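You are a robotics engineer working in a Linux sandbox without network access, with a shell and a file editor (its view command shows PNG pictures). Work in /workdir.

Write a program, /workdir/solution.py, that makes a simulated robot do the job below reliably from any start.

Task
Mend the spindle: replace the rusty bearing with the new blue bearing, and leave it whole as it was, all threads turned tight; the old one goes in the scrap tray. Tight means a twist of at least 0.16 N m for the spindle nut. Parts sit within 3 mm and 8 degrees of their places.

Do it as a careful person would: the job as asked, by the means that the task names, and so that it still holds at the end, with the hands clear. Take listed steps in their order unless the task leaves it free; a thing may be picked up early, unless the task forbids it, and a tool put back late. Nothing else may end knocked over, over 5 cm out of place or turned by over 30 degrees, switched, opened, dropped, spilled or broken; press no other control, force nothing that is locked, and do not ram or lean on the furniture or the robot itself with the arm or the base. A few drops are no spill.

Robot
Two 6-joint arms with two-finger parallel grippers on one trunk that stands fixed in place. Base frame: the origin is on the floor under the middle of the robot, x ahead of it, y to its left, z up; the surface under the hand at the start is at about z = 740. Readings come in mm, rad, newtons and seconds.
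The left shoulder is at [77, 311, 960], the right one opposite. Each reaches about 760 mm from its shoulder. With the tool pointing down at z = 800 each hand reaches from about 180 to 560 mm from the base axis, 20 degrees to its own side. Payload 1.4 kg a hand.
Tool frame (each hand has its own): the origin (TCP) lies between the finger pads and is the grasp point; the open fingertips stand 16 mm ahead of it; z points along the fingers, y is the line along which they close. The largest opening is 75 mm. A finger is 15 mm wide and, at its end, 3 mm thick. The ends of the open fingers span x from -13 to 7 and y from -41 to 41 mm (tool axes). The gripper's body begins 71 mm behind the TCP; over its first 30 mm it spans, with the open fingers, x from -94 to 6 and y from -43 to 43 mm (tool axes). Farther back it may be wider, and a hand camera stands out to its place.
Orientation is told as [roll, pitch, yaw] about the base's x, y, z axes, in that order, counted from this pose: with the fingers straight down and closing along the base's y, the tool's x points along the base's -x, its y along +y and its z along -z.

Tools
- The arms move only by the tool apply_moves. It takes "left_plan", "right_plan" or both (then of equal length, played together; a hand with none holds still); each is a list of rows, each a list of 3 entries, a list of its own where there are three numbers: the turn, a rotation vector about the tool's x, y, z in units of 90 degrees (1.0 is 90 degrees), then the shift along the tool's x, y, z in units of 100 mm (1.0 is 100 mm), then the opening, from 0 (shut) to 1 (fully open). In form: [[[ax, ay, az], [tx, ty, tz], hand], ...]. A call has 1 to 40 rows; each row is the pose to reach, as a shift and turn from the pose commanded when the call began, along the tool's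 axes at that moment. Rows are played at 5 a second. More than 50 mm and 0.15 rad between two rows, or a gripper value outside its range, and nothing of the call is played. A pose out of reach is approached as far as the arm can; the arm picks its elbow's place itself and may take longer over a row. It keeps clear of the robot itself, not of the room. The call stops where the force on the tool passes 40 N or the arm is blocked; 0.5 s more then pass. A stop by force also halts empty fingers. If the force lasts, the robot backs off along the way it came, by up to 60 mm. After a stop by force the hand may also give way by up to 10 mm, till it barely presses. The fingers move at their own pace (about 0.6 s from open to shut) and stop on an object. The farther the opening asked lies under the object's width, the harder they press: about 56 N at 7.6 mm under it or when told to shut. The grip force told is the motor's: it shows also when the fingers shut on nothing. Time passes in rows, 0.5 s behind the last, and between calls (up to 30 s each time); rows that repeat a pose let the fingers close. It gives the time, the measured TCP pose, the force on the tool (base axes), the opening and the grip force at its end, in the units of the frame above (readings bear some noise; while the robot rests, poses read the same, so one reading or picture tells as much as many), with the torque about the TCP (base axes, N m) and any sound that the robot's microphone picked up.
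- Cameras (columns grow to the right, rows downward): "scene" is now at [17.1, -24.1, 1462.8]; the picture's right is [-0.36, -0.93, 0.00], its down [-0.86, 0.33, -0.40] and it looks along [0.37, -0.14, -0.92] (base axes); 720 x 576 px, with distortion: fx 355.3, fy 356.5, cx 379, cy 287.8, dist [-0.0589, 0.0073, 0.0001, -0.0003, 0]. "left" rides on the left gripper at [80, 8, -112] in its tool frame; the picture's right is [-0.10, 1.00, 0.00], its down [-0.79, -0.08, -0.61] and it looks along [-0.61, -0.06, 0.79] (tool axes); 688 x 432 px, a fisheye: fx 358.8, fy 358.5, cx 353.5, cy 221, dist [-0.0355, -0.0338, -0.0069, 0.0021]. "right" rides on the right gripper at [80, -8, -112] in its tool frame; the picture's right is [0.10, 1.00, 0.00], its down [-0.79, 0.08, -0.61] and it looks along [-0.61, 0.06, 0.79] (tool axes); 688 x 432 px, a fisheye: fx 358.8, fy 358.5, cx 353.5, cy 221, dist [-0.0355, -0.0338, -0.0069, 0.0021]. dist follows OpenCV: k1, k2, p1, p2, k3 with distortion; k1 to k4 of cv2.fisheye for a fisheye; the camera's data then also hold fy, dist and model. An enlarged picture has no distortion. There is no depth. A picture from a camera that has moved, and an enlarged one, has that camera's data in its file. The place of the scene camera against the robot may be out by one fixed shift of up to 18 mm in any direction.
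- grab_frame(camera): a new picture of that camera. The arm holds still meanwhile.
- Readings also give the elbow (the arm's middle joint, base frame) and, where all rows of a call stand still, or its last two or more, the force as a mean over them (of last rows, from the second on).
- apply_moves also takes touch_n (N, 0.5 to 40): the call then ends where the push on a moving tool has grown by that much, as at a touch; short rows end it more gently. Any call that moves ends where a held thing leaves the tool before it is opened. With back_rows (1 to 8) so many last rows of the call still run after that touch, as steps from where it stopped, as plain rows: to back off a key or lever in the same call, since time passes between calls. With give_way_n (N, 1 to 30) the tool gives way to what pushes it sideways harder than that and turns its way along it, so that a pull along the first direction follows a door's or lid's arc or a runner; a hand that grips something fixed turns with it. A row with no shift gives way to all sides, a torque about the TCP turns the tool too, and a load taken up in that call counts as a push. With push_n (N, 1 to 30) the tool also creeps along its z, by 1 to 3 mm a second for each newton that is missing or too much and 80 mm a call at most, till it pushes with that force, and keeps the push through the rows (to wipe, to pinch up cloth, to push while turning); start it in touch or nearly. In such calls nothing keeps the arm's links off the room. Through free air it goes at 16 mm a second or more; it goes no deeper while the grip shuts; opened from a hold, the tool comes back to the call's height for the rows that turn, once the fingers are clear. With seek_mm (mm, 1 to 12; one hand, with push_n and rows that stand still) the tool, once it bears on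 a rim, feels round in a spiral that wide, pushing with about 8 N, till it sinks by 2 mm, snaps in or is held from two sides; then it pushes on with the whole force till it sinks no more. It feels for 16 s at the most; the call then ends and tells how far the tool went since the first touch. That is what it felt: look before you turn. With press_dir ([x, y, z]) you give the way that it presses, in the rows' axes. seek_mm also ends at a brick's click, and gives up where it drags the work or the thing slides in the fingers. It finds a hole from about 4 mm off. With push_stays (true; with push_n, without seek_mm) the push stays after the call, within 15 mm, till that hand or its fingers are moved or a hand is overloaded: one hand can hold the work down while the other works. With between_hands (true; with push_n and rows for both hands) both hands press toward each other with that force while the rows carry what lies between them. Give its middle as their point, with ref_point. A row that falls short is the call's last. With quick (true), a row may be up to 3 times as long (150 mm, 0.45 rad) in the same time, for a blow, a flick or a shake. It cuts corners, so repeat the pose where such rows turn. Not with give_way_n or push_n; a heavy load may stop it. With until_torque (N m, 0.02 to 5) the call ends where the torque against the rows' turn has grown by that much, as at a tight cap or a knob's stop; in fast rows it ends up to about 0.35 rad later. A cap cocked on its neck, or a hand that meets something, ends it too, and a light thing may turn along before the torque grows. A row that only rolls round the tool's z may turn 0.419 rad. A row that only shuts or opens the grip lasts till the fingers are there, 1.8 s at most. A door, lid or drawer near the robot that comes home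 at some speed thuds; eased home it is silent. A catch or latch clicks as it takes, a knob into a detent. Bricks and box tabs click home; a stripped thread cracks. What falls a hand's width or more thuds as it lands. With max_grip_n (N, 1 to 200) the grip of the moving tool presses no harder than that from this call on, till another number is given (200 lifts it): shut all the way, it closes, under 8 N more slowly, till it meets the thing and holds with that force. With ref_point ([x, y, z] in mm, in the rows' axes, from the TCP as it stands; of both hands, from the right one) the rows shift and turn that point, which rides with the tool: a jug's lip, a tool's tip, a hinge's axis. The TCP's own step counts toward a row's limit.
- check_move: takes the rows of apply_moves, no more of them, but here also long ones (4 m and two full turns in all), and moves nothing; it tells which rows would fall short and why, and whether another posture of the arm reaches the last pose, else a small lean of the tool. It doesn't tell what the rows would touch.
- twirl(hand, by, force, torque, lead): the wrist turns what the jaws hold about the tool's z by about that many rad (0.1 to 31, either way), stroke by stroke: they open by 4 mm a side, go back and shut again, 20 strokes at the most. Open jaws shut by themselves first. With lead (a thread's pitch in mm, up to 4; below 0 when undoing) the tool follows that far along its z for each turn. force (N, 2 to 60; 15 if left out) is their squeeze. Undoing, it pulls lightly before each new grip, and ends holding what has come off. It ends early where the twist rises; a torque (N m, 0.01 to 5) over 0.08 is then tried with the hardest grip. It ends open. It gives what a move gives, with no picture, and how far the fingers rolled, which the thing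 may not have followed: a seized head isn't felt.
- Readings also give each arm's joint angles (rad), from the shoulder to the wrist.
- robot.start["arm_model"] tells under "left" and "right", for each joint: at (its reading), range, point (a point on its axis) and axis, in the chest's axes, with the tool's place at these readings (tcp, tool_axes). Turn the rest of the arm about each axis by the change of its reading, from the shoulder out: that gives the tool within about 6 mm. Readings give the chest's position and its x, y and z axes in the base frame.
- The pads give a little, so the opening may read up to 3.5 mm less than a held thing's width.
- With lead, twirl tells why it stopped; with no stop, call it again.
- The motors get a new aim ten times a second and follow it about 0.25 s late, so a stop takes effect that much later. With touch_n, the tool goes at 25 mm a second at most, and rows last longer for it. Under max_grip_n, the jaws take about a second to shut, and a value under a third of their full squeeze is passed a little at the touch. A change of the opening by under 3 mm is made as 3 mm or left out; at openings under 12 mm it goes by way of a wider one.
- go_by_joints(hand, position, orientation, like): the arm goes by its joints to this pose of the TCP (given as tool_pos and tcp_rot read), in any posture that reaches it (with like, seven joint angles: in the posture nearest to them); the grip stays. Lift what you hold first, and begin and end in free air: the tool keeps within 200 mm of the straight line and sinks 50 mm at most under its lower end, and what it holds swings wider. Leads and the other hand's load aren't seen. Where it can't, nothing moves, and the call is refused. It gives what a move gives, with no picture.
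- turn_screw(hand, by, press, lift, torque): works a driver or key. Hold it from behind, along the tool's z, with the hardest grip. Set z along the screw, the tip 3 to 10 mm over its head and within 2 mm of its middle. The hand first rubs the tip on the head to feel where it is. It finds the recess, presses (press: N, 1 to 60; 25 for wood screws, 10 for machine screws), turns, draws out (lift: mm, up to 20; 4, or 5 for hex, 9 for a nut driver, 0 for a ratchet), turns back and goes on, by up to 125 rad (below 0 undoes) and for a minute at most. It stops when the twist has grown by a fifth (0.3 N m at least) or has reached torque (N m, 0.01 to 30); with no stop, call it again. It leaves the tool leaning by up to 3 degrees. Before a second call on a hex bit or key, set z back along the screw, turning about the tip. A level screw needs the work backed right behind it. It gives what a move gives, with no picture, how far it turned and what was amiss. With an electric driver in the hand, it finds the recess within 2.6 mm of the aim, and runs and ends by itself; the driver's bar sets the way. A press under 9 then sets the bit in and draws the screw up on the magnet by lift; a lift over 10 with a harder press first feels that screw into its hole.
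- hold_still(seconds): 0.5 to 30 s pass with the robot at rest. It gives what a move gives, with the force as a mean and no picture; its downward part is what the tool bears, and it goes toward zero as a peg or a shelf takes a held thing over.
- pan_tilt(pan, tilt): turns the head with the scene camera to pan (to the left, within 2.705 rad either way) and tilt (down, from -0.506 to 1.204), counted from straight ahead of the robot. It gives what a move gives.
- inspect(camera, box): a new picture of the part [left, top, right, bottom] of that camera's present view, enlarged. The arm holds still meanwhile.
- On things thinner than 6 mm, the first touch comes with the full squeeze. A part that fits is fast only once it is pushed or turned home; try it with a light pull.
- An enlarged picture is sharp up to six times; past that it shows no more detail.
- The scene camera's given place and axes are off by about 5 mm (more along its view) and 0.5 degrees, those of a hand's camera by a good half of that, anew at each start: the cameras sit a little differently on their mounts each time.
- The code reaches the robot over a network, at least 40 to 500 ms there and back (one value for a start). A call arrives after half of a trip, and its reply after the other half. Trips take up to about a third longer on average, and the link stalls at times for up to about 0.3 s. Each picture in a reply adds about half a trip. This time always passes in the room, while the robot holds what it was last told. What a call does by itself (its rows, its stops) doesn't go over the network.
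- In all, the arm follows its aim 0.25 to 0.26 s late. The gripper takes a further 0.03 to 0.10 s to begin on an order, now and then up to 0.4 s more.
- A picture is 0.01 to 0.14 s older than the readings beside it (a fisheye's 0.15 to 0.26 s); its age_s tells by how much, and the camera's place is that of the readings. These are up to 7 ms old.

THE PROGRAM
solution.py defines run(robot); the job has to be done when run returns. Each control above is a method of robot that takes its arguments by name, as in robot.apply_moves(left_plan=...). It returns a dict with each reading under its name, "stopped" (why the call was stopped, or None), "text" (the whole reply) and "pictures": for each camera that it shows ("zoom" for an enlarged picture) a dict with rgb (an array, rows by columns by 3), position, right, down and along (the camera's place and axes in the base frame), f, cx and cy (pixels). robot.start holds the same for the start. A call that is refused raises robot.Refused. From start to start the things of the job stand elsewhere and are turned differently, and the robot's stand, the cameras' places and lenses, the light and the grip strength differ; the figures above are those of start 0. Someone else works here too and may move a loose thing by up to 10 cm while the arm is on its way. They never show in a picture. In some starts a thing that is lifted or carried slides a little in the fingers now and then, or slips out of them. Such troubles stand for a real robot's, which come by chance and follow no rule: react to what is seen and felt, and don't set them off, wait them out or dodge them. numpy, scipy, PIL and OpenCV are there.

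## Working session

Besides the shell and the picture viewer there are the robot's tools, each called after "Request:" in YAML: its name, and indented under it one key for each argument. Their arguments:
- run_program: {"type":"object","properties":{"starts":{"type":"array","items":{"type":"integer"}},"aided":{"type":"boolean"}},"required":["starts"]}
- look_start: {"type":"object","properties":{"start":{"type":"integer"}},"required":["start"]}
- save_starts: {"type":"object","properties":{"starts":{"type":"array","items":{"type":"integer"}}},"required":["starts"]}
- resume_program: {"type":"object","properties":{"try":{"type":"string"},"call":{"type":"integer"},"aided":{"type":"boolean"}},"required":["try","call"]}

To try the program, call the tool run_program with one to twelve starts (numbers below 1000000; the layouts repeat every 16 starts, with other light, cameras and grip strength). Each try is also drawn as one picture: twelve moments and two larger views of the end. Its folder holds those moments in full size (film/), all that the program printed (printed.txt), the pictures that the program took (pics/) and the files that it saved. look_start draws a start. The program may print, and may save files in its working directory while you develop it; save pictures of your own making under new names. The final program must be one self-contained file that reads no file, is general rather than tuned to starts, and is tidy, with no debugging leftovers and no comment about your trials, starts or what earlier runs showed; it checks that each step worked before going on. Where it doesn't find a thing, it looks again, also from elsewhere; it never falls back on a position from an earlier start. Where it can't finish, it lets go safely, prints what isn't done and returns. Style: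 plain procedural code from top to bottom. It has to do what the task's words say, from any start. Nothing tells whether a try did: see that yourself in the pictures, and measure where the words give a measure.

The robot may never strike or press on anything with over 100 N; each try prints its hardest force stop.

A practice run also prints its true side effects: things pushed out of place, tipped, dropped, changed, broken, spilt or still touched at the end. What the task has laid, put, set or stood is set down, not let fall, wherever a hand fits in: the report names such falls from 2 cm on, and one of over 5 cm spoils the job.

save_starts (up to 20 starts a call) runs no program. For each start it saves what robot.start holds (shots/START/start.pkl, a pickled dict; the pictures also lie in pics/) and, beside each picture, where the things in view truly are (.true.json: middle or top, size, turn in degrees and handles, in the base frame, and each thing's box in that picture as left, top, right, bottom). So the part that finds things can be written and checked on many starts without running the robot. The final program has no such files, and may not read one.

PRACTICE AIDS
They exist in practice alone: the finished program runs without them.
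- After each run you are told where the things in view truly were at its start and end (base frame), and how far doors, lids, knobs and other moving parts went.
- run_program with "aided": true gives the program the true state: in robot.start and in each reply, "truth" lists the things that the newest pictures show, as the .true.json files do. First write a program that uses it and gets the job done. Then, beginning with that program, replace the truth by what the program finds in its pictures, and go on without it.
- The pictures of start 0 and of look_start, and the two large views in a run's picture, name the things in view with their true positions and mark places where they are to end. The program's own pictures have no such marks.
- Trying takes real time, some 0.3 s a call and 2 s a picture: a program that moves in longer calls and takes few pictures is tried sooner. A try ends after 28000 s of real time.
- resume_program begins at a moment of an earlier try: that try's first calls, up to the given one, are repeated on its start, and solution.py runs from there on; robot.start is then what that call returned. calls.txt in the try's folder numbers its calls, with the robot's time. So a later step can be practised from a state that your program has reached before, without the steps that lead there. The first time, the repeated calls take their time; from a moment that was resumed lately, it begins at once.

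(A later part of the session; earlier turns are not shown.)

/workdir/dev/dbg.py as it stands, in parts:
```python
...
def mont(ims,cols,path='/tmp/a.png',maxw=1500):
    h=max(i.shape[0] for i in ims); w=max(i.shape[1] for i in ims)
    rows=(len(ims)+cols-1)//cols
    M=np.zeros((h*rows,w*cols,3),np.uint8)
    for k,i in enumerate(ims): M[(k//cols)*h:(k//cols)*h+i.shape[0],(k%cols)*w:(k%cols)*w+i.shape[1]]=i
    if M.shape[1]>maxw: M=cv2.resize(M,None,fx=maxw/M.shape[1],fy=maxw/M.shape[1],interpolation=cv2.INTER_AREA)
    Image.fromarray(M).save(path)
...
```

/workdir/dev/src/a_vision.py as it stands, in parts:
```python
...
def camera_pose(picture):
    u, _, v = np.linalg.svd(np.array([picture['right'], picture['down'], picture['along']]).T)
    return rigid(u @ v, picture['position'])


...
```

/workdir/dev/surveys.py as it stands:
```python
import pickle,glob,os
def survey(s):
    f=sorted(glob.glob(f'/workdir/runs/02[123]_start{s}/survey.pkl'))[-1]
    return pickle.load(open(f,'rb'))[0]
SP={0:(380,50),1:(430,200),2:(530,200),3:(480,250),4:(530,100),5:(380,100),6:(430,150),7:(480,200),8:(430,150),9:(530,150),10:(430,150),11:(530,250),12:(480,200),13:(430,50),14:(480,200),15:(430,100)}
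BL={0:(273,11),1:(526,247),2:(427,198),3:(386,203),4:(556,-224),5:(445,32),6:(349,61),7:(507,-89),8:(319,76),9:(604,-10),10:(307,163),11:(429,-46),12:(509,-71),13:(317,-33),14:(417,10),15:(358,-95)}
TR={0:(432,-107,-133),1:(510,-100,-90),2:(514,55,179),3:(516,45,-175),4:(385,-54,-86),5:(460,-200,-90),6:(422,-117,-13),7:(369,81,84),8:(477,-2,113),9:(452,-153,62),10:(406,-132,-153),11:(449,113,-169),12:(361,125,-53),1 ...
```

```bash
cd /workdir/dev && cat lib2.py; cat dbg.py mk.sh; ls /workdir/runs | tail -30
```

```text
import pickle, time, os
np.set_printoptions(precision=2, suppress=True, linewidth=170)
DOWN = np.diag([-1.0, 1.0, -1.0])
UP = np.array([0, 0, 1.0])
inv = np.linalg.inv
def rv(T): return np.degrees(Rot.from_matrix(T[:3,:3]).as_rotvec())

def facing(point, yaw, lean):
    return rigid(Rot.from_euler('xyz', [0, -lean, yaw], degrees=True).as_matrix() @ DOWN, point)

def raised(pose, height):
    return rigid(shift=UP * height) @ pose

def fingers(width):
    lines, hulls = [], []
    for s in (-1, 1):
        def at(x, y, z):
            return x, s * (width / 2 + y), z
        lines += [(at(-10.2, -0.2, 8), at(-43.4, 1.8, -29)), (at(5, 0.3, 16), at(-2, 0.3, 16)),
                  (at(6, 0.3, 16), at(6, 2, 16)), (at(7, 3.2, 12), at(7, 7.6, -12.4)),
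                  (at(7, 7.6, -12.4), at(7.3, 21.9, -47))]
        for corners in ([(7, 0, 16.5), (-6, 0, 16.5), (7, 3.5, 16.5), (-6, 3.5, 16.5), (8, 0, -12), (-30, 0, -12), (8, 8.5, -12), (-30, 8.5, -12)],
                        [(8, 0, -12), (-30, 0, -12), (8, 8.5, -12), (-30, 8.5, -12), (9, 1, -72), (-80, 1, -72), (9, 32, -72), (-80, 32, -72)]):
            hulls.append(ConvexHull([at(*c) for c in corners]).equations)
    hulls.append(ConvexHull([(x, y, z) for x in (-94, 9) for y in (-70, 70) for z in (-60, -100)]).equations)
    return shape(lines=lines), shape(hulls=hulls)

def new_hand(robot, side):
    rot = [-28.44,-31.36,91.76] if side == 'left' else [-30.57,-27.72,81.09]
    given = rigid(turn(np.radians(rot)), [80, 8 if side == 'left' else -8, -112])
    hand = {'side': side, 'opening': 1.0, 'chain': arm_chain(robot.start, side), 'given': given, 'mount': given,
            'error': np.zeros(9), 'sag': np.zeros(6), 'doubt': np.diag([0.01, 0.01, 0.01, 0.02, 0.03, 0.04, 5, 5, 5]) ** 2}
    note(hand, robot.start)
    hand['aim'] = hand['read']
    return hand

def note(hand, reply):
    side = hand['side']
    read = rigid(Rot.from_euler('xyz', reply[side + '_tcp_rot']).as_matrix() @ DOWN, reply[side + '_tool_pos'])
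    hand.update(read=read, width=reply[side + '_gripper_width'], force=np.array(reply[side + '_force']),
                joints=inverse(hand['chain'], read, np.array(reply[side + '_joint angles'])[JOINTS])[0],
                torque=np.array(reply[side+'_wrist_torque']), grip=reply[side+'_grip_force'],clock=reply['clock'])
    return reply

def where(hand):
    return rigid(shift=hand['error'][6:]) @ forward(hand['chain'], hand['joints'] + hand['error'][:6])[0]

def joints_for(hand, pose, joints):
    offsets, shift = hand['error'][:6], hand['error'][6:]
    joints, short = inverse(hand['chain'], rigid(shift=-shift) @ pose, joints + offsets)
    return joints - offsets, short

def learn(hand, pose):
    slope = np.hstack([forward(hand['chain'], hand['joints'] + hand['error'][:6])[1], np.eye(6)[:, 3:]])
    doubt = hand['doubt'] + np.diag([0.0015] * 6 + [0.5] * 3) ** 2
    gain = doubt @ slope.T @ inv(slope @ doubt @ slope.T + np.diag([0.002] * 3 + [0.2] * 3) ** 2)
    for _ in range(1):
        hand['error'] = hand['error'] + gain @ difference(pose, where(hand))
    hand['doubt'] = doubt - gain @ slope @ doubt

def row(change, opening):
    return [list(Rot.from_matrix(change[:3, :3]).as_rotvec() / (np.pi / 2)), list(change[:3, 3] / 100), opening]

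def show(hand, tag, reply=None):
    w=where(hand); e=Rot.from_matrix(w[:3,:3]@DOWN).as_euler('xyz',degrees=True)
    print(f"{hand['clock']:6.1f} {tag:7s}", w[:3,3].round(1), e.round(1), 'F', hand['force'].round(0), 'T', hand['torque'], 'w', hand['width'], hand['grip'], ((reply or {}).get('stopped') or '')[:90])

FRICTION = np.array([4, 11.5, 8.5, 5.5, 7.5, 6.5]) / 1000

WOBBLE = np.outer([2, -2, 1.7, -1.7, 1.4, -1.4, 1.1, -1.1, 0.8, -0.8, 0], FRICTION * (1, 1, -1, -1, 1, 1))

def play(robot, hand, poses, wobble=False, quiet=False, rest=0, **options):
    chain, joints = hand['chain'], hand['joints']
    lead = np.clip(inverse(chain, hand['aim'], joints)[0] - joints - hand['sag'], -FRICTION, FRICTION)
    aims = []
    for pose in poses:
        target = joints_for(hand, pose, joints)[0]
        lead = np.clip(lead + 8 * (target - joints), -FRICTION, FRICTION)
        joints = target
        aims.append(joints + lead)
    if wobble:
        aims = aims[:-1] + [joints] + list(joints + WOBBLE)
    aims = [forward(chain, aim + hand['sag'])[0] for aim in aims]
    while aims:
        batch, aims = aims[:40], aims[40:]
        rows = [row(inv(hand['aim']) @ aim, hand['opening']) for aim in batch]
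        reply = note(hand, robot.apply_moves(**{hand['side'] + '_plan': rows + rows[-1:] * rest}, **options))
        hand['aim'] = hand['read'] if reply['stopped'] else batch[-1]
        if reply['stopped']: break
    if not quiet: show(hand, 'move', reply)
    return reply

def line(start, goal, pace=25):
    gap = difference(goal, start)
    count = int(max(1, np.ceil(np.linalg.norm(gap[3:]) / pace), np.ceil(np.linalg.norm(gap[:3]) / 0.1)))
    return [rigid(turn(gap[:3] * k / count) @ start[:3, :3], start[:3, 3] + gap[3:] * k / count) for k in range(1, count + 1)]

def move(robot, hand, goal, pace=25, **options):
    return play(robot, hand, line(where(hand), goal, pace), **options)

def off(hand, goal):
    return np.linalg.norm(difference(goal, where(hand)) * (60, 60, 30, 1, 1, 0.6))

def settle(robot, hand, goal, near=1.0, tries=6, pace=25):
    L=[]
    for n in range(tries):
        if move(robot, hand, goal, pace, wobble=True, quiet=True)['stopped']:
            L.append('stopped'); break
        gap = joints_for(hand, goal, hand['joints'])[0] - hand['joints']
        hand['sag'] = np.clip(hand['sag'] + (0.8 if off(hand, goal) > 2.5 else 0.4) * gap, -2 * FRICTION, 2 * FRICTION)
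        L.append(round(float(off(hand, goal)),1))
        if off(hand, goal) < near * (1 + 0.15 * n):
            break
    show(hand, f'settle', {'stopped':str(L)+str((hand['sag']*1000).round(0))})

def jaws(robot, hand, opening, **options):
    before, hand['opening'] = hand['opening'], opening
    aim = forward(hand['chain'], hand['joints'] + hand['sag'])[0]
    reply = note(hand, robot.apply_moves(**{hand['side'] + '_plan': [row(inv(hand['aim']) @ aim, o) for o in (before, opening, opening)]}, **options))
    hand['aim'] = hand['read'] if reply['stopped'] else aim
    show(hand, 'jaws', reply)

def photo(robot, hand, box=(210, 0, 490, 280)):
    picture = dict(robot.inspect(camera=hand['side'], box=list(box))['pictures']['zoom'])
    return picture

def calibrate(robot, hand):
    before = hand['read']
    picture = photo(robot, hand, (210, 100, 490, 380))
    print('given', (inv(before) @ camera_pose(picture))[:3,3], rv(inv(before) @ camera_pose(picture)))
    prior = inv(hand['given'])
    pose, share = fit(picture, fingers(hand['width'])[0], prior, np.zeros(3), prior[:3, :3], np.array([0.004] * 3 + [3] * 3), reach=30)
    hand['mount'] = inv(pose)
    print('mount', round(share, 2), hand['mount'][:3, 3])

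def sight(robot, hand, body, place, reach=0, picture=None, spread=(0.06,8), screens=()):
    picture = picture or photo(robot, hand)
    eye = inv(where(hand) @ hand['mount'])
    tool = inv(hand['mount'])
    pose, share = fit(picture, body, eye @ place, tool[:3, 3], eye[:3, :3], np.repeat(spread, 3), [(fingers(hand['width'])[1], tool), *screens], reach)
    old = where(hand)
    seen = place @ inv(pose) @ tool
    learn(hand, seen)
    new = where(hand)
    print('       sight', round(share, 2), 'chg', rv(seen@inv(old)), seen[:3,3]-old[:3,3], 'left', (seen[:3,3]-new[:3,3]), 'at', new[:3,3]-place[:3,3], 'err', (hand['error'][:6]*1000).round(0), hand['error'][6:].round(1))
    LOG.append(dict(read=hand['read'],true=seen,share=share,joints=hand['joints'],aim=hand['aim'],cam=place@inv(pose)))
    return picture

def snap(robot, hand, tag, box=(210, 0, 490, 280)):
    p = photo(robot, hand, box)
    keep(hand, p, tag)
    return p
def keep(hand, p, tag):
    p = {k:v for k,v in p.items() if k!='gradients'}
    save('v_'+tag, p, where(hand) @ hand['mount'], hand['mount'], hand['width'])

LOG=[]
def truth(r, *names):
    for t in r.get('truth', []):
        if 'centre' in t and (not names or any(n in t['name'] for n in names)): print('       truth', t['name'], t['centre'], t['yaw'], t['tilt'], t['size'], t['foot_top_z'])
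def save(name, *things): pickle.dump(things, open(name + '.pkl', 'wb'))

def arc(start, centre, angle, rise=0):
    count = int(np.ceil(abs(np.radians(angle)) / 0.115))
    return [about(centre, UP * np.radians(angle) * k / count, UP * rise * k / count) @ start for k in range(1, count + 1)]
def load(path): return pickle.load(open('/workdir/runs/'+path+'.pkl','rb'))
def bearing_of(p): return np.degrees(np.arctan2(p[1]-300,p[0]-60))
def T(robot,*names): truth(robot.grab_frame(camera='left'),*names)
def stow(robot,h,site,height,lean,top):
    y=bearing_of(site)
    move(robot,h,facing([*where(h)[:2,3],top],bearing_of(where(h)[:2,3]),lean))
    move(robot,h,facing([*site,top],y,lean))
    settle(robot,h,facing([*site,740+height+12],y,lean),1.5)
    move(robot,h,facing([*site,740+height-6],y,lean),3,touch_n=6)
    jaws(robot,h,min(1,(h['width']+20)/75))
    move(robot,h,raised(where(h),60))
    jaws(robot,h,1)

PARTS=dict(nut=dict(body=nut(Q,-114),d=32,grip=19),pulley=dict(body=pulley(Q,-90),d=50,grip=23.5),housing=dict(body=housing(Q,-40),d=54,grip=45),
   bearing=dict(body=bearing(Q),d=42,grip=18.7),spacer=dict(body=spacer(Q),d=28,grip=20))
def locate(robot,h,part,guess,reach,spread=(0.02,15)):
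    p=photo(robot,h); cam=where(h)@h['mount']; eye=inv(cam)
    prior=eye@guess
    pose,share=fit(p,part['body'],prior,prior[:3,3],eye[:3,:3],np.array([spread[0]]*2+[0.15]+[spread[1]]*2+[4]),[(fingers(h['width'])[1],inv(h['mount']))],reach)
    w=cam@pose; print('       locate',round(share,2),w[:3,3],rv(w))
    return w
def in_hand(robot,h,part,p=None,reach=0):
    p=p or photo(robot,h); tool=inv(h['mount'])
    pose,share=fit(p,part['body'],tool@h['held'],tool[:3,3],tool[:3,:3],np.array([.03,.08,.03,3,2,3.]),[(fingers(h['width'])[1],tool)],reach)
    new=h['mount']@pose; d=inv(h['held'])@new; h['held']=new
    print('       in hand',round(share,2),d[:3,3],rv(d))
    return p,pose
def yaw_of(T): return np.degrees(np.arctan2(T[1,0],T[0,0]))
def pick(robot,h,part,xy,yaw0=0,yaw=None,lean=15):
    y=bearing_of(xy) if yaw is None else yaw
    move(robot,h,facing([*where(h)[:2,3],930],bearing_of(where(h)[:2,3]),lean))
    move(robot,h,facing([*xy,930],y,lean))
    move(robot,h,facing([*xy,740+part['grip']+45],y,lean))
    w=locate(robot,h,part,rigid(turn(UP*np.radians(yaw0)),[*xy,740]),60)
    settle(robot,h,facing(w[:3,3]+UP*(part['grip']+6),y,lean),1.5)
    w=locate(robot,h,part,w,0,(0.02,3))
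    settle(robot,h,facing(w[:3,3]+UP*part['grip'],y,lean))
    h['held']=inv(where(h))@w
    h['held'][1,3]=0
    jaws(robot,h,0,max_grip_n=40)
    move(robot,h,facing([*w[:2,3],935],y,lean))
    in_hand(robot,h,part,reach=20)
def hold_at(h,foot,yaw,lean=15):
    "tool pose that puts the held part upright at foot"
    t=facing([0,0,0],yaw,lean); ax=(t@h['held'])[:3,2]
    t=rigid(turn(np.cross(ax,UP)))@t
    return rigid(shift=np.array(foot)-(t@h['held'])[:3,3])@t
def foot(h,sp):
    w=where(h)@h['held']; print('       foot',w[:3,3]-sp,np.degrees(w[:2,2]),round(yaw_of(w),1)); return w[:3,3]-sp
def aim_over(robot,h,part,n,sp,z,yaw,lean=15):
    settle(robot,h,hold_at(h,sp+[0,0,z],yaw,lean),1.5)
    p,pose=in_hand(robot,h,part)
    sight(robot,h,stage(Q,n),rigid(shift=sp),picture=p,screens=[(part['body'],pose)],spread=(.02,3),reach=15)

def release(robot,h,yaw,lean=15,top=925):
    jaws(robot,h,min(1,(h['width']+22)/75))
    h['sag']=h['sag']*0
    move(robot,h,facing([*where(h)[:2,3],top],yaw,lean),12)
    jaws(robot,h,1)
import json
from PIL import Image
from vis import *
np.set_printoptions(precision=2, suppress=True, linewidth=160)
def load(path):
    path=path.replace('.png','').replace('.json','')
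    p=json.load(open(path+'.json'))
    for k in ('position','right','down','along','dist'):
        if k in p: p[k]=np.array(p[k],float)
    p['rgb']=np.array(Image.open(path+'.png').convert('RGB'))
    return p
def overlay(p,items,screens=(),gain=1.0,s=1):
    im=np.clip(255*(p['rgb']/255.)**gain,0,255).astype(np.uint8)
    if s!=1: im=cv2.resize(im,None,fx=s,fy=s,interpolation=cv2.INTER_CUBIC)
    for body,pose in items:
        scale=p['f']/np.linalg.norm(pose[:3,3])
        _,uv,_=visible_edges(p,body,pose,screens,7/scale)
        for u in uv: cv2.circle(im,tuple(np.round(((u+.5)*s-.5)*16).astype(int)),14,(255,255,0),-1,cv2.LINE_AA,4)
    return im
def mont(ims,cols,path='/tmp/a.png',maxw=1500):
    h=max(i.shape[0] for i in ims); w=max(i.shape[1] for i in ims)
    rows=(len(ims)+cols-1)//cols
    M=np.zeros((h*rows,w*cols,3),np.uint8)
    for k,i in enumerate(ims): M[(k//cols)*h:(k//cols)*h+i.shape[0],(k%cols)*w:(k%cols)*w+i.shape[1]]=i
    if M.shape[1]>maxw: M=cv2.resize(M,None,fx=maxw/M.shape[1],fy=maxw/M.shape[1],interpolation=cv2.INTER_AREA)
    Image.fromarray(M).save(path)
def rv(T): return np.degrees(Rot.from_matrix(T[:3,:3]).as_rotvec())
#!/bin/bash
cd /workdir/dev; (cat vis.py kin2.py; grep -v '^from vis' geo.py; cat lib2.py -) > ../solution.py
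016_start8
017_start0
017_start11
017_start8
018_start8
019_start8
020_start8
021_start0
021_start1
021_start2
021_start3
021_start4
021_start5
021_start6
021_start7
022_start10
022_start11
022_start12
022_start13
022_start14
022_start15
022_start8
022_start9
023_start1
023_start10
023_start11
023_start12
023_start14
023_start2
023_start3
```

View /workdir/start0/pics/000_scene.png

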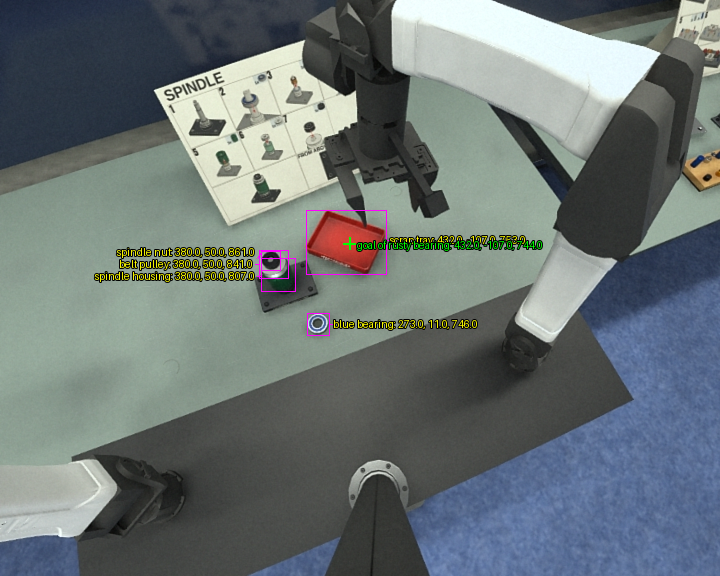

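```bash
cd /workdir/dev && cat > /tmp/v.py <<'E'
import sys; sys.path.insert(0,'/workdir/dev')
from surveys import *
from dbg import mont
mont([survey(s)[0]['rgb'] for s in (0,5,7,9)],2)
E
python3 /tmp/v.py; cat /workdir/solution.py | tail -40
```

```text
def pick(robot,h,part,xy,yaw0=0,yaw=None,lean=15):
    y=bearing_of(xy) if yaw is None else yaw
    move(robot,h,facing([*where(h)[:2,3],930],bearing_of(where(h)[:2,3]),lean))
    move(robot,h,facing([*xy,930],y,lean))
    move(robot,h,facing([*xy,740+part['grip']+45],y,lean))
    w=locate(robot,h,part,rigid(turn(UP*np.radians(yaw0)),[*xy,740]),60)
    settle(robot,h,facing(w[:3,3]+UP*(part['grip']+6),y,lean),1.5)
    w=locate(robot,h,part,w,0,(0.02,3))
    settle(robot,h,facing(w[:3,3]+UP*part['grip'],y,lean))
    h['held']=inv(where(h))@w
    h['held'][1,3]=0
    jaws(robot,h,0,max_grip_n=40)
    move(robot,h,facing([*w[:2,3],935],y,lean))
    in_hand(robot,h,part,reach=20)
def hold_at(h,foot,yaw,lean=15):
    "tool pose that puts the held part upright at foot"
    t=facing([0,0,0],yaw,lean); ax=(t@h['held'])[:3,2]
    t=rigid(turn(np.cross(ax,UP)))@t
    return rigid(shift=np.array(foot)-(t@h['held'])[:3,3])@t
def foot(h,sp):
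    w=where(h)@h['held']; print('       foot',w[:3,3]-sp,np.degrees(w[:2,2]),round(yaw_of(w),1)); return w[:3,3]-sp
def aim_over(robot,h,part,n,sp,z,yaw,lean=15):
    settle(robot,h,hold_at(h,sp+[0,0,z],yaw,lean),1.5)
    p,pose=in_hand(robot,h,part)
    sight(robot,h,stage(Q,n),rigid(shift=sp),picture=p,screens=[(part['body'],pose)],spread=(.02,3),reach=15)

def release(robot,h,yaw,lean=15,top=925):
    jaws(robot,h,min(1,(h['width']+22)/75))
    h['sag']=h['sag']*0
    move(robot,h,facing([*where(h)[:2,3],top],yaw,lean),12)
    jaws(robot,h,1)
def run(robot):
    for side,s in (('left',1),('right',-1)):
        h=new_hand(robot,side)
        move(robot,h,facing((250,s*470,1025),s*20,0),30,quiet=True)
    r=robot.pan_tilt(pan=0.2,tilt=1.05)
    pics=[robot.grab_frame(camera='scene')['pictures']['scene']]
    for box in ((0,0,720,576),(60,120,420,408),(300,120,660,408),(240,200,480,392)):
        pics.append(robot.inspect(camera='scene',box=list(box))['pictures']['zoom'])
    save('survey',pics,robot.start.get('truth'))
```

View /tmp/a.png

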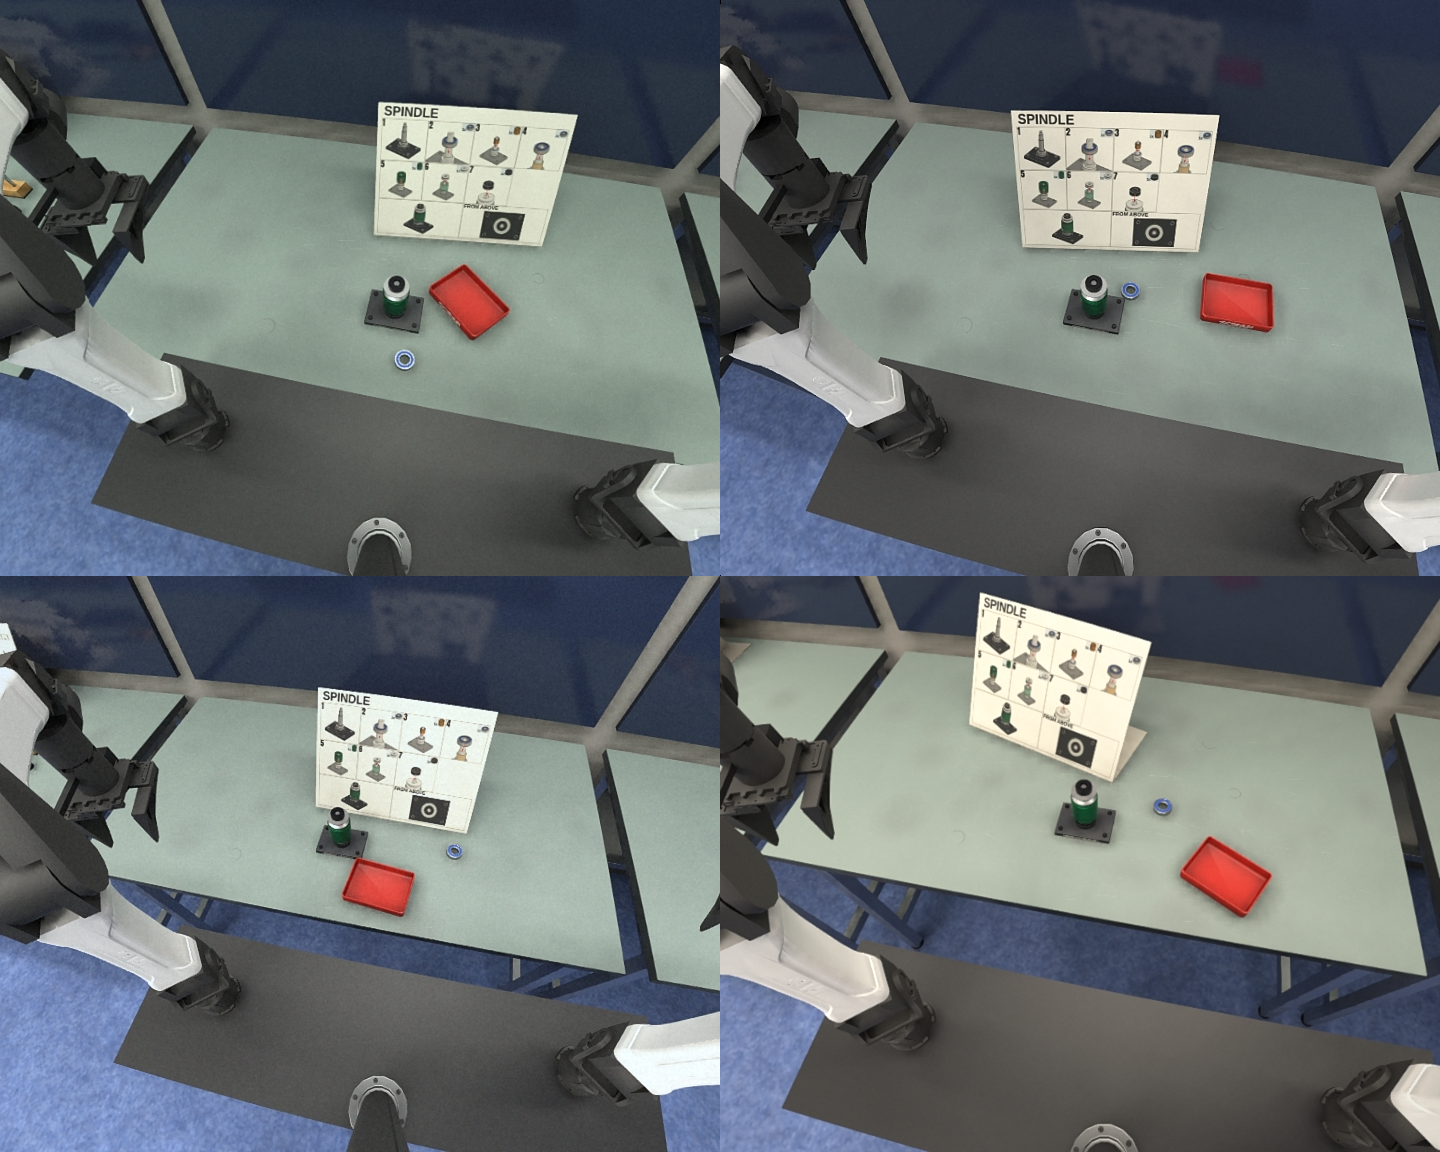

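```bash
cd /workdir/runs; ls 020_start8 | head -30; for r in 012 013 014 015 016 017 018 019 020; do ls -d ${r}_start8 && ls ${r}_start8/*.py; done 2>&1 | head -30; ls /tmp/*.py /tmp/*.sh
```

```text
a0.pkl
a1.pkl
a10.pkl
a2.pkl
a3.pkl
a4.pkl
a5.pkl
a6.pkl
a7.pkl
a8.pkl
a9.pkl
calls.txt
film
film.png
pics
printed.txt
solution.py
012_start8
012_start8/solution.py
013_start8
013_start8/solution.py
014_start8
014_start8/solution.py
015_start8
015_start8/solution.py
016_start8
016_start8/solution.py
017_start8
017_start8/solution.py
018_start8
018_start8/solution.py
019_start8
019_start8/solution.py
020_start8
020_start8/solution.py
/tmp/b1.py
/tmp/b2.py
/tmp/kf.py
/tmp/mont.py
/tmp/plot.py
/tmp/s.py
/tmp/t.py
/tmp/v.py
/tmp/vk.pyls: cannot access '/tmp/*.sh': No such file or directory
```

```bash
cd /workdir/dev && cat > /tmp/v.py <<'E'
import sys; sys.path.insert(0,'/workdir/dev')
exec(''.join(open(f'/workdir/dev/src/{n}.py').read() for n in ('a_vision',)))
from surveys import *
np.set_printoptions(precision=1,suppress=True)
p=survey(0)[0]; cam=camera_pose(p)
def back(p,uv,z):
    d=cv2.undistortPoints(np.array([[uv]],float),np.array([[p['f'],0,p['cx']],[0,p['fy'],p['cy']],[0,0,1]]),np.array(p['dist']))[0,0]
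    r=camera_pose(p)[:3,:3]@[*d,1]; c=camera_pose(p)[:3,3]
    return c+r*(z-c[2])/r[2]
print(cam[:3,3])
for z in (740,800,850,880,900):
    print(z,'base',back(p,(203,425),z),'rbase',back(p,(605,500),z),'corners',back(p,(164,353),z),back(p,(673,452),z),'pole',back(p,(379,550),z))
for s in range(16):
    p=survey(s)[0]
E
python3 /tmp/v.py
```

```text
[  29.6   15.4 1470.6]
740 base [ 64.5 377.7 740. ] rbase [  85.1 -394.9  740. ] corners [184.8 527.3 740. ] [ 192.5 -538.4  740. ] pole [-63.8  -3.7 740. ]
800 base [ 61.6 347.9 800. ] rbase [  80.6 -361.2  800. ] corners [172.  485.3 800. ] [ 179.1 -492.9  800. ] pole [-56.2  -2.1 800. ]
850 base [ 59.2 323.1 850. ] rbase [  76.8 -333.2  850. ] corners [161.4 450.3 850. ] [ 167.9 -455.   850. ] pole [-49.8  -0.8 850. ]
880 base [ 57.8 308.3 880. ] rbase [  74.5 -316.3  880. ] corners [155.  429.2 880. ] [ 161.3 -432.3  880. ] pole [-45.9  -0.  880. ]
900 base [ 56.8 298.3 900. ] rbase [  73.  -305.1  900. ] corners [150.8 415.2 900. ] [ 156.8 -417.1  900. ] pole [-43.4   0.5 900. ]
```

```bash
cd /workdir/runs; for r in 013 019 020; do echo "== $r"; sed -n '/^def run/,$p' ${r}_start8/solution.py; done; grep -n "^def " 020_start8/solution.py | tail -5; cat 020_start8/printed.txt | cut -c1-170 | tail -60
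```

```text
== 013
def run(robot):
    h,sp,b=load('012_start8/a'); note(h,robot.start); place=rigid(shift=sp)
    most=joined(base(Q),housing(Q),pulley(Q))
    stow(robot,h,(380,260),15,11,930)
    snap(robot,h,'nut1'); T(robot,'nut')
    for k,(d,yaw,lean) in enumerate([([-30,0,175],0,15),([0,0,165],70,5),([0,0,160],0,11)]):
        move(robot,h,facing([*where(h)[:2,3],920],b,15))
        settle(robot,h,facing(sp+d,b+yaw,lean),2)
        keep(h,sight(robot,h,most,place,30),f'pul{k}')
    settle(robot,h,facing(sp+[0,0,113.5],b,11))
    jaws(robot,h,0,max_grip_n=40)
    snap(robot,h,'pulgrip')
    move(robot,h,facing(sp+[0,0,170],b,11),5)
    snap(robot,h,'pulheld'); T(robot,'pulley','housing')
    stow(robot,h,(460,280),23.5,11,930)
    snap(robot,h,'pul_b'); T(robot,'pulley')
    most=joined(base(Q),housing(Q))
    for k,(d,yaw,lean) in enumerate([([-30,0,175],0,15),([0,0,160],70,5),([0,0,150],0,15)]):
        move(robot,h,facing([*where(h)[:2,3],920],b,15))
        settle(robot,h,facing(sp+d,b+yaw,lean),2)
        keep(h,sight(robot,h,most,place,30),f'hou{k}')
    settle(robot,h,facing(sp+[0,0,85],b,15))
    jaws(robot,h,0,max_grip_n=40)
    for z in (95,110,140,185):
        move(robot,h,facing(sp+[0,0,z],b,15),5)
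        if z in (110,185): snap(robot,h,f'houheld{z}')
    T(robot)
    stow(robot,h,(440,370),45,15,930)
    snap(robot,h,'hou_b'); T(robot,'housing')
    most=base(Q)
    for k,(d,yaw,lean) in enumerate([([-30,0,175],0,15),([0,0,160],70,5),([-20,0,140],0,-5),([0,0,150],0,15)]):
        move(robot,h,facing([*where(h)[:2,3],920],b,15))
        settle(robot,h,facing(sp+d,b+yaw,lean),2)
        keep(h,sight(robot,h,most,place,30),f'in{k}')
    T(robot)
    save('a',h,sp,b)
== 019
def run(robot):
    h,sp,b=load('015_start8/a'); note(h,robot.start); h['aim']=h['read']; h['sag']=np.zeros(6); place=rigid(shift=sp)
    jaws(robot,h,1)
    part=PARTS['bearing']
    pick(robot,h,part,(331,348))
    if h['width']<20: return
    move(robot,h,hold_at(h,sp+[0,0,160],b))
    aim_over(robot,h,part,2,sp,135,b)
    settle(robot,h,hold_at(h,sp+[0,0,97],b),1.2,pace=6); foot(h,sp)
    move(robot,h,hold_at(h,sp+[0,0,78-5],b),5,wobble=True); foot(h,sp)
    release(robot,h,b)
    part=PARTS['housing']
    pick(robot,h,part,(435,369))
    if h['width']<20: return
    move(robot,h,hold_at(h,sp+[0,0,140],b))
    aim_over(robot,h,part,3,sp,133,b)
    for d in ([0,0],[1.5,0],[-1.5,0],[0,1.5],[0,-1.5],[2.5,0],[0,0]):
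        print('--- offset',d)
        settle(robot,h,hold_at(h,sp+[*d,96],b),1.0,pace=6); foot(h,sp)
        move(robot,h,hold_at(h,sp+[*d,82],b),3,wobble=True); z=foot(h,sp)[2]
        if z<86:
            move(robot,h,hold_at(h,sp+[*d,35],b),4,wobble=True); foot(h,sp)
        in_hand(robot,h,part); T(robot,'housing')
    release(robot,h,b)
    part=PARTS['pulley']
    pick(robot,h,part,(457,279),19,yaw=b+19)
    if h['width']<20: return
    move(robot,h,hold_at(h,sp+[0,0,150],b))
    aim_over(robot,h,part,4,sp,133,b); foot(h,sp)
    for d,a in (([0,0],0),([1.5,0],0),([-1.5,0],0),([0,1.5],0),([0,0],5),([0,0],-8),([0,0],0)):
        print('--- offset',d,a)
        settle(robot,h,hold_at(h,sp+[0,0,130],b+a),1.5,pace=6)
        settle(robot,h,hold_at(h,sp+[*d,116],b+a),1.0,pace=4); foot(h,sp)
        move(robot,h,hold_at(h,sp+[*d,104],b+a),3,wobble=True); z=foot(h,sp)[2]
        if z<108:
            move(robot,h,hold_at(h,sp+[*d,85],b+a),4,wobble=True); foot(h,sp)
        in_hand(robot,h,part); T(robot,'pulley')
    release(robot,h,b)
    part=PARTS['nut']
    pick(robot,h,part,(377,259))
    if h['width']<20: return
    move(robot,h,hold_at(h,sp+[0,0,150],b,11))
    aim_over(robot,h,part,5,sp,140,b,11); foot(h,sp)
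    save('a',h,sp,b)
== 020
def run(robot):
    h,sp,b=load('019_start8/a'); note(h,robot.start); place=rigid(shift=sp)
    part=PARTS['nut']
    move(robot,h,hold_at(h,sp+[0,0,140],b+90,11))
    aim_over(robot,h,part,5,sp,135,b+90,11); foot(h,sp)
    settle(robot,h,hold_at(h,sp+[0,0,128],b+90,11),0.8); foot(h,sp)
    g=hold_at(h,sp+[0,0,117],b+90,11)
    move(robot,h,g,3,wobble=True); foot(h,sp); T(robot,'nut')
    path=arc(g,sp,-180,0)
    play(robot,h,path); foot(h,sp); T(robot,'nut')
    z0=where(h)[2,3]
    move(robot,h,raised(where(h),8),4); print('rise',where(h)[2,3]-z0); T(robot,'nut')
    move(robot,h,path[-1],4);T(robot,'nut')
    z=z0-740
    for k in range(14):
        jaws(robot,h,0.75)
        play(robot,h,arc(facing(sp+[0,0,z+2],b-90,11),sp,180))
        g=facing(sp+[0,0,z],b+90,11)
        settle(robot,h,g,1.0)
        jaws(robot,h,0,max_grip_n=40)
        if k<9:
            path=arc(raised(g,-2),sp,-180,-0.8)
            play(robot,h,path)
        else:
            path=arc(g,sp,-180,-0.8)
            for i in range(0,28,2):
                play(robot,h,path[i:i+2]); print('      lag',np.degrees(difference(path[i+1],where(h))[2]).round(2), np.degrees(difference(h['aim'],h['read'])[2]).round(2))
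                T(robot,'nut')
        T(robot,'nut','pulley')
        z=max(133.3,z-0.875)
        save(f'a{k}',h,sp,b,z)
511:def hold_at(h,foot,yaw,lean=15):
516:def foot(h,sp):
518:def aim_over(robot,h,part,n,sp,z,yaw,lean=15):
523:def release(robot,h,yaw,lean=15,top=925):
528:def run(robot):
       truth spindle nut [430.0, 150.0, 861.0] -16.0 0 [32.0, 32.0, 14.0] [854.0, 868.0]
1459.3 move    [430.5 148.4 874.6] [ -0.8 -11.5 -44.7] F [ 1. -2. -0.] T [ 0.04 -0.11  0.48] w 31.1 39.3 
      lag -2.9 -3.18
       truth spindle nut [430.0, 150.0, 861.0] -17.0 0 [32.0, 32.0, 14.0] [854.0, 868.0]
1460.7 move    [429.7 149.1 874. ] [ -0.2 -11.  -59.8] F [-1.  1. -0.] T [ 0.04 -0.11  0.23] w 30.3 36.2 
      lag -0.8 -1.08
       truth spindle nut [430.0, 150.0, 861.0] -17.0 0 [32.0, 32.0, 14.0] [854.0, 868.0]
1462.2 move    [429.  151.  874.5] [ -0.3 -11.  -70.4] F [-1. -1.  0.] T [ 0.04 -0.14  0.56] w 30.7 37.8 
      lag -3.08 -3.33
       truth spindle nut [430.0, 150.0, 861.0] -17.0 0 [32.0, 32.0, 14.0] [854.0, 868.0]
1463.7 move    [429.5 152.2 873.8] [ -0.5 -10.7 -84.8] F [-5.  2.  0.] T [ 0.04 -0.06  0.25] w 31.1 38.0 
      lag -1.45 -1.69
       truth spindle nut [430.0, 150.0, 861.0] -17.0 0 [32.0, 32.0, 14.0] [854.0, 868.0]
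1465.0 move    [429.7 150.5 874.4] [ -0.3 -11.  -95.8] F [-3.  1. -1.] T [ 0.01 -0.09  0.53] w 30.3 36.2 
      lag -3.38 -3.58
       truth spindle nut [430.0, 150.0, 861.0] -17.0 0 [32.0, 32.0, 14.0] [854.0, 868.0]
1466.4 move    [430.4 151.4 874.2] [  -0.1  -10.9 -110.1] F [1. 1. 0.] T [ 0.04 -0.04  0.37] w 31.1 39.8 
      lag -1.97 -2.16
       truth spindle nut [430.0, 150.0, 861.0] -17.0 0 [32.0, 32.0, 14.0] [854.0, 868.0]
       truth belt pulley [430.0, 150.0, 841.0] -88.0 0 [50.0, 50.0, 23.0] [830.0, 853.0]
       truth spindle nut [430.0, 150.0, 861.0] -17.0 0 [32.0, 32.0, 14.0] [854.0, 868.0]
1468.5 jaws    [430.7 151.6 874.4] [  -0.1  -10.8 -109.6] F [1. 0. 0.] T [-0.01  0.02  0.01] w 55.9 0.1 
1474.8 move    [432.2 149.  878. ] [ -0.4 -11.3  68. ] F [ 1. -0.  1.] T [-0.08  0.09 -0.1 ] w 55.9 0.0 
1484.1 settle  [429.7 150.  874.9] [  0.1 -11.1  68.1] F [-1. -0. -0.] T [-0.01  0.   -0.01] w 55.9 0.1 [2.3, 1.5, 1.0][ -4.   4.  17. -11.  -3.   2.]
1486.2 jaws    [429.9 149.5 875.4] [ -0.  -11.2  68.1] F [ 0. -0.  0.] T [-0.03  0.02  0.01] w 31.1 35.7 
1487.3 move    [430.  149.8 874.9] [ -0.  -10.8  57. ] F [-2.  0.  0.] T [0.06 0.07 0.4 ] w 30.3 33.3 
      lag -1.91 -2.07
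       truth spindle nut [430.0, 150.0, 861.0] -17.0 0 [32.0, 32.0, 14.0] [854.0, 868.0]
1488.7 move    [430.8 149.7 875.2] [ -0.3 -11.2  44.7] F [ 3. -1. -0.] T [0.08 0.12 0.39] w 31.1 36.3 
      lag -2.47 -2.82
       truth spindle nut [430.0, 150.0, 861.0] -17.0 0 [32.0, 32.0, 14.0] [854.0, 868.0]
1490.1 move    [431.2 149.6 875.3] [ -0.3 -11.2  29.8] F [ 5. -3.  4.] T [0.08 0.07 0.1 ] w 30.3 32.5 
      lag -0.34 -0.7
       truth spindle nut [430.0, 150.0, 861.0] -17.0 0 [32.0, 32.0, 14.0] [854.0, 868.0]
1491.5 move    [432.9 149.9 874.7] [ -0.4 -11.5  19.5] F [-4.  1.  0.] T [0.16 0.15 0.48] w 30.7 34.1 
      lag -2.89 -3.28
       truth spindle nut [430.0, 150.0, 861.0] -17.0 0 [32.0, 32.0, 14.0] [854.0, 868.0]
1493.0 move    [437.  149.2 875.5] [ -0.5 -12.6   5. ] F [ 6. -2.  3.] T [0.1  0.12 0.18] w 29.6 40.8 
      lag -1.27 -1.67
       truth spindle nut [430.0, 150.0, 861.0] -17.0 0 [32.0, 32.0, 14.0] [854.0, 868.0]
1494.7 move    [447.6 144.1 876.1] [ -0.5 -15.2  -9. ] F [-2.  2. -1.] T [-0.03 -0.02  0.  ] w 0.7 0.1 stopped in row 2 (left hand): the held thing left the tool; the com
      lag -0.08 0.0
       truth spindle nut [430.0, 150.0, 861.0] -17.0 0 [32.0, 32.0, 14.0] [854.0, 868.0]
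Traceback (most recent call last):
  File "solution.py", line 554, in run
    play(robot,h,path[i:i+2]); print('      lag',np.degrees(difference(path[i+1],where(h))[2]).round(2), np.degrees(difference(h['aim'],h['read'])[2]).round(2))
    ~~~~^^^^^^^^^^^^^^^^^^^^^
  File "solution.py", line 390, in play
    reply = note(hand, robot.apply_moves(**{hand['side'] + '_plan': rows + rows[-1:] * rest}, **options))
                       ~~~~~~~~~~~~~~~~~^^^^^^^^^^^^^^^^^^^^^^^^^^^^^^^^^^^^^^^^^^^^^^^^^^^^^^^^^^^^^^^^
Refused: row 1 steps farther than a row can; nothing moved
```

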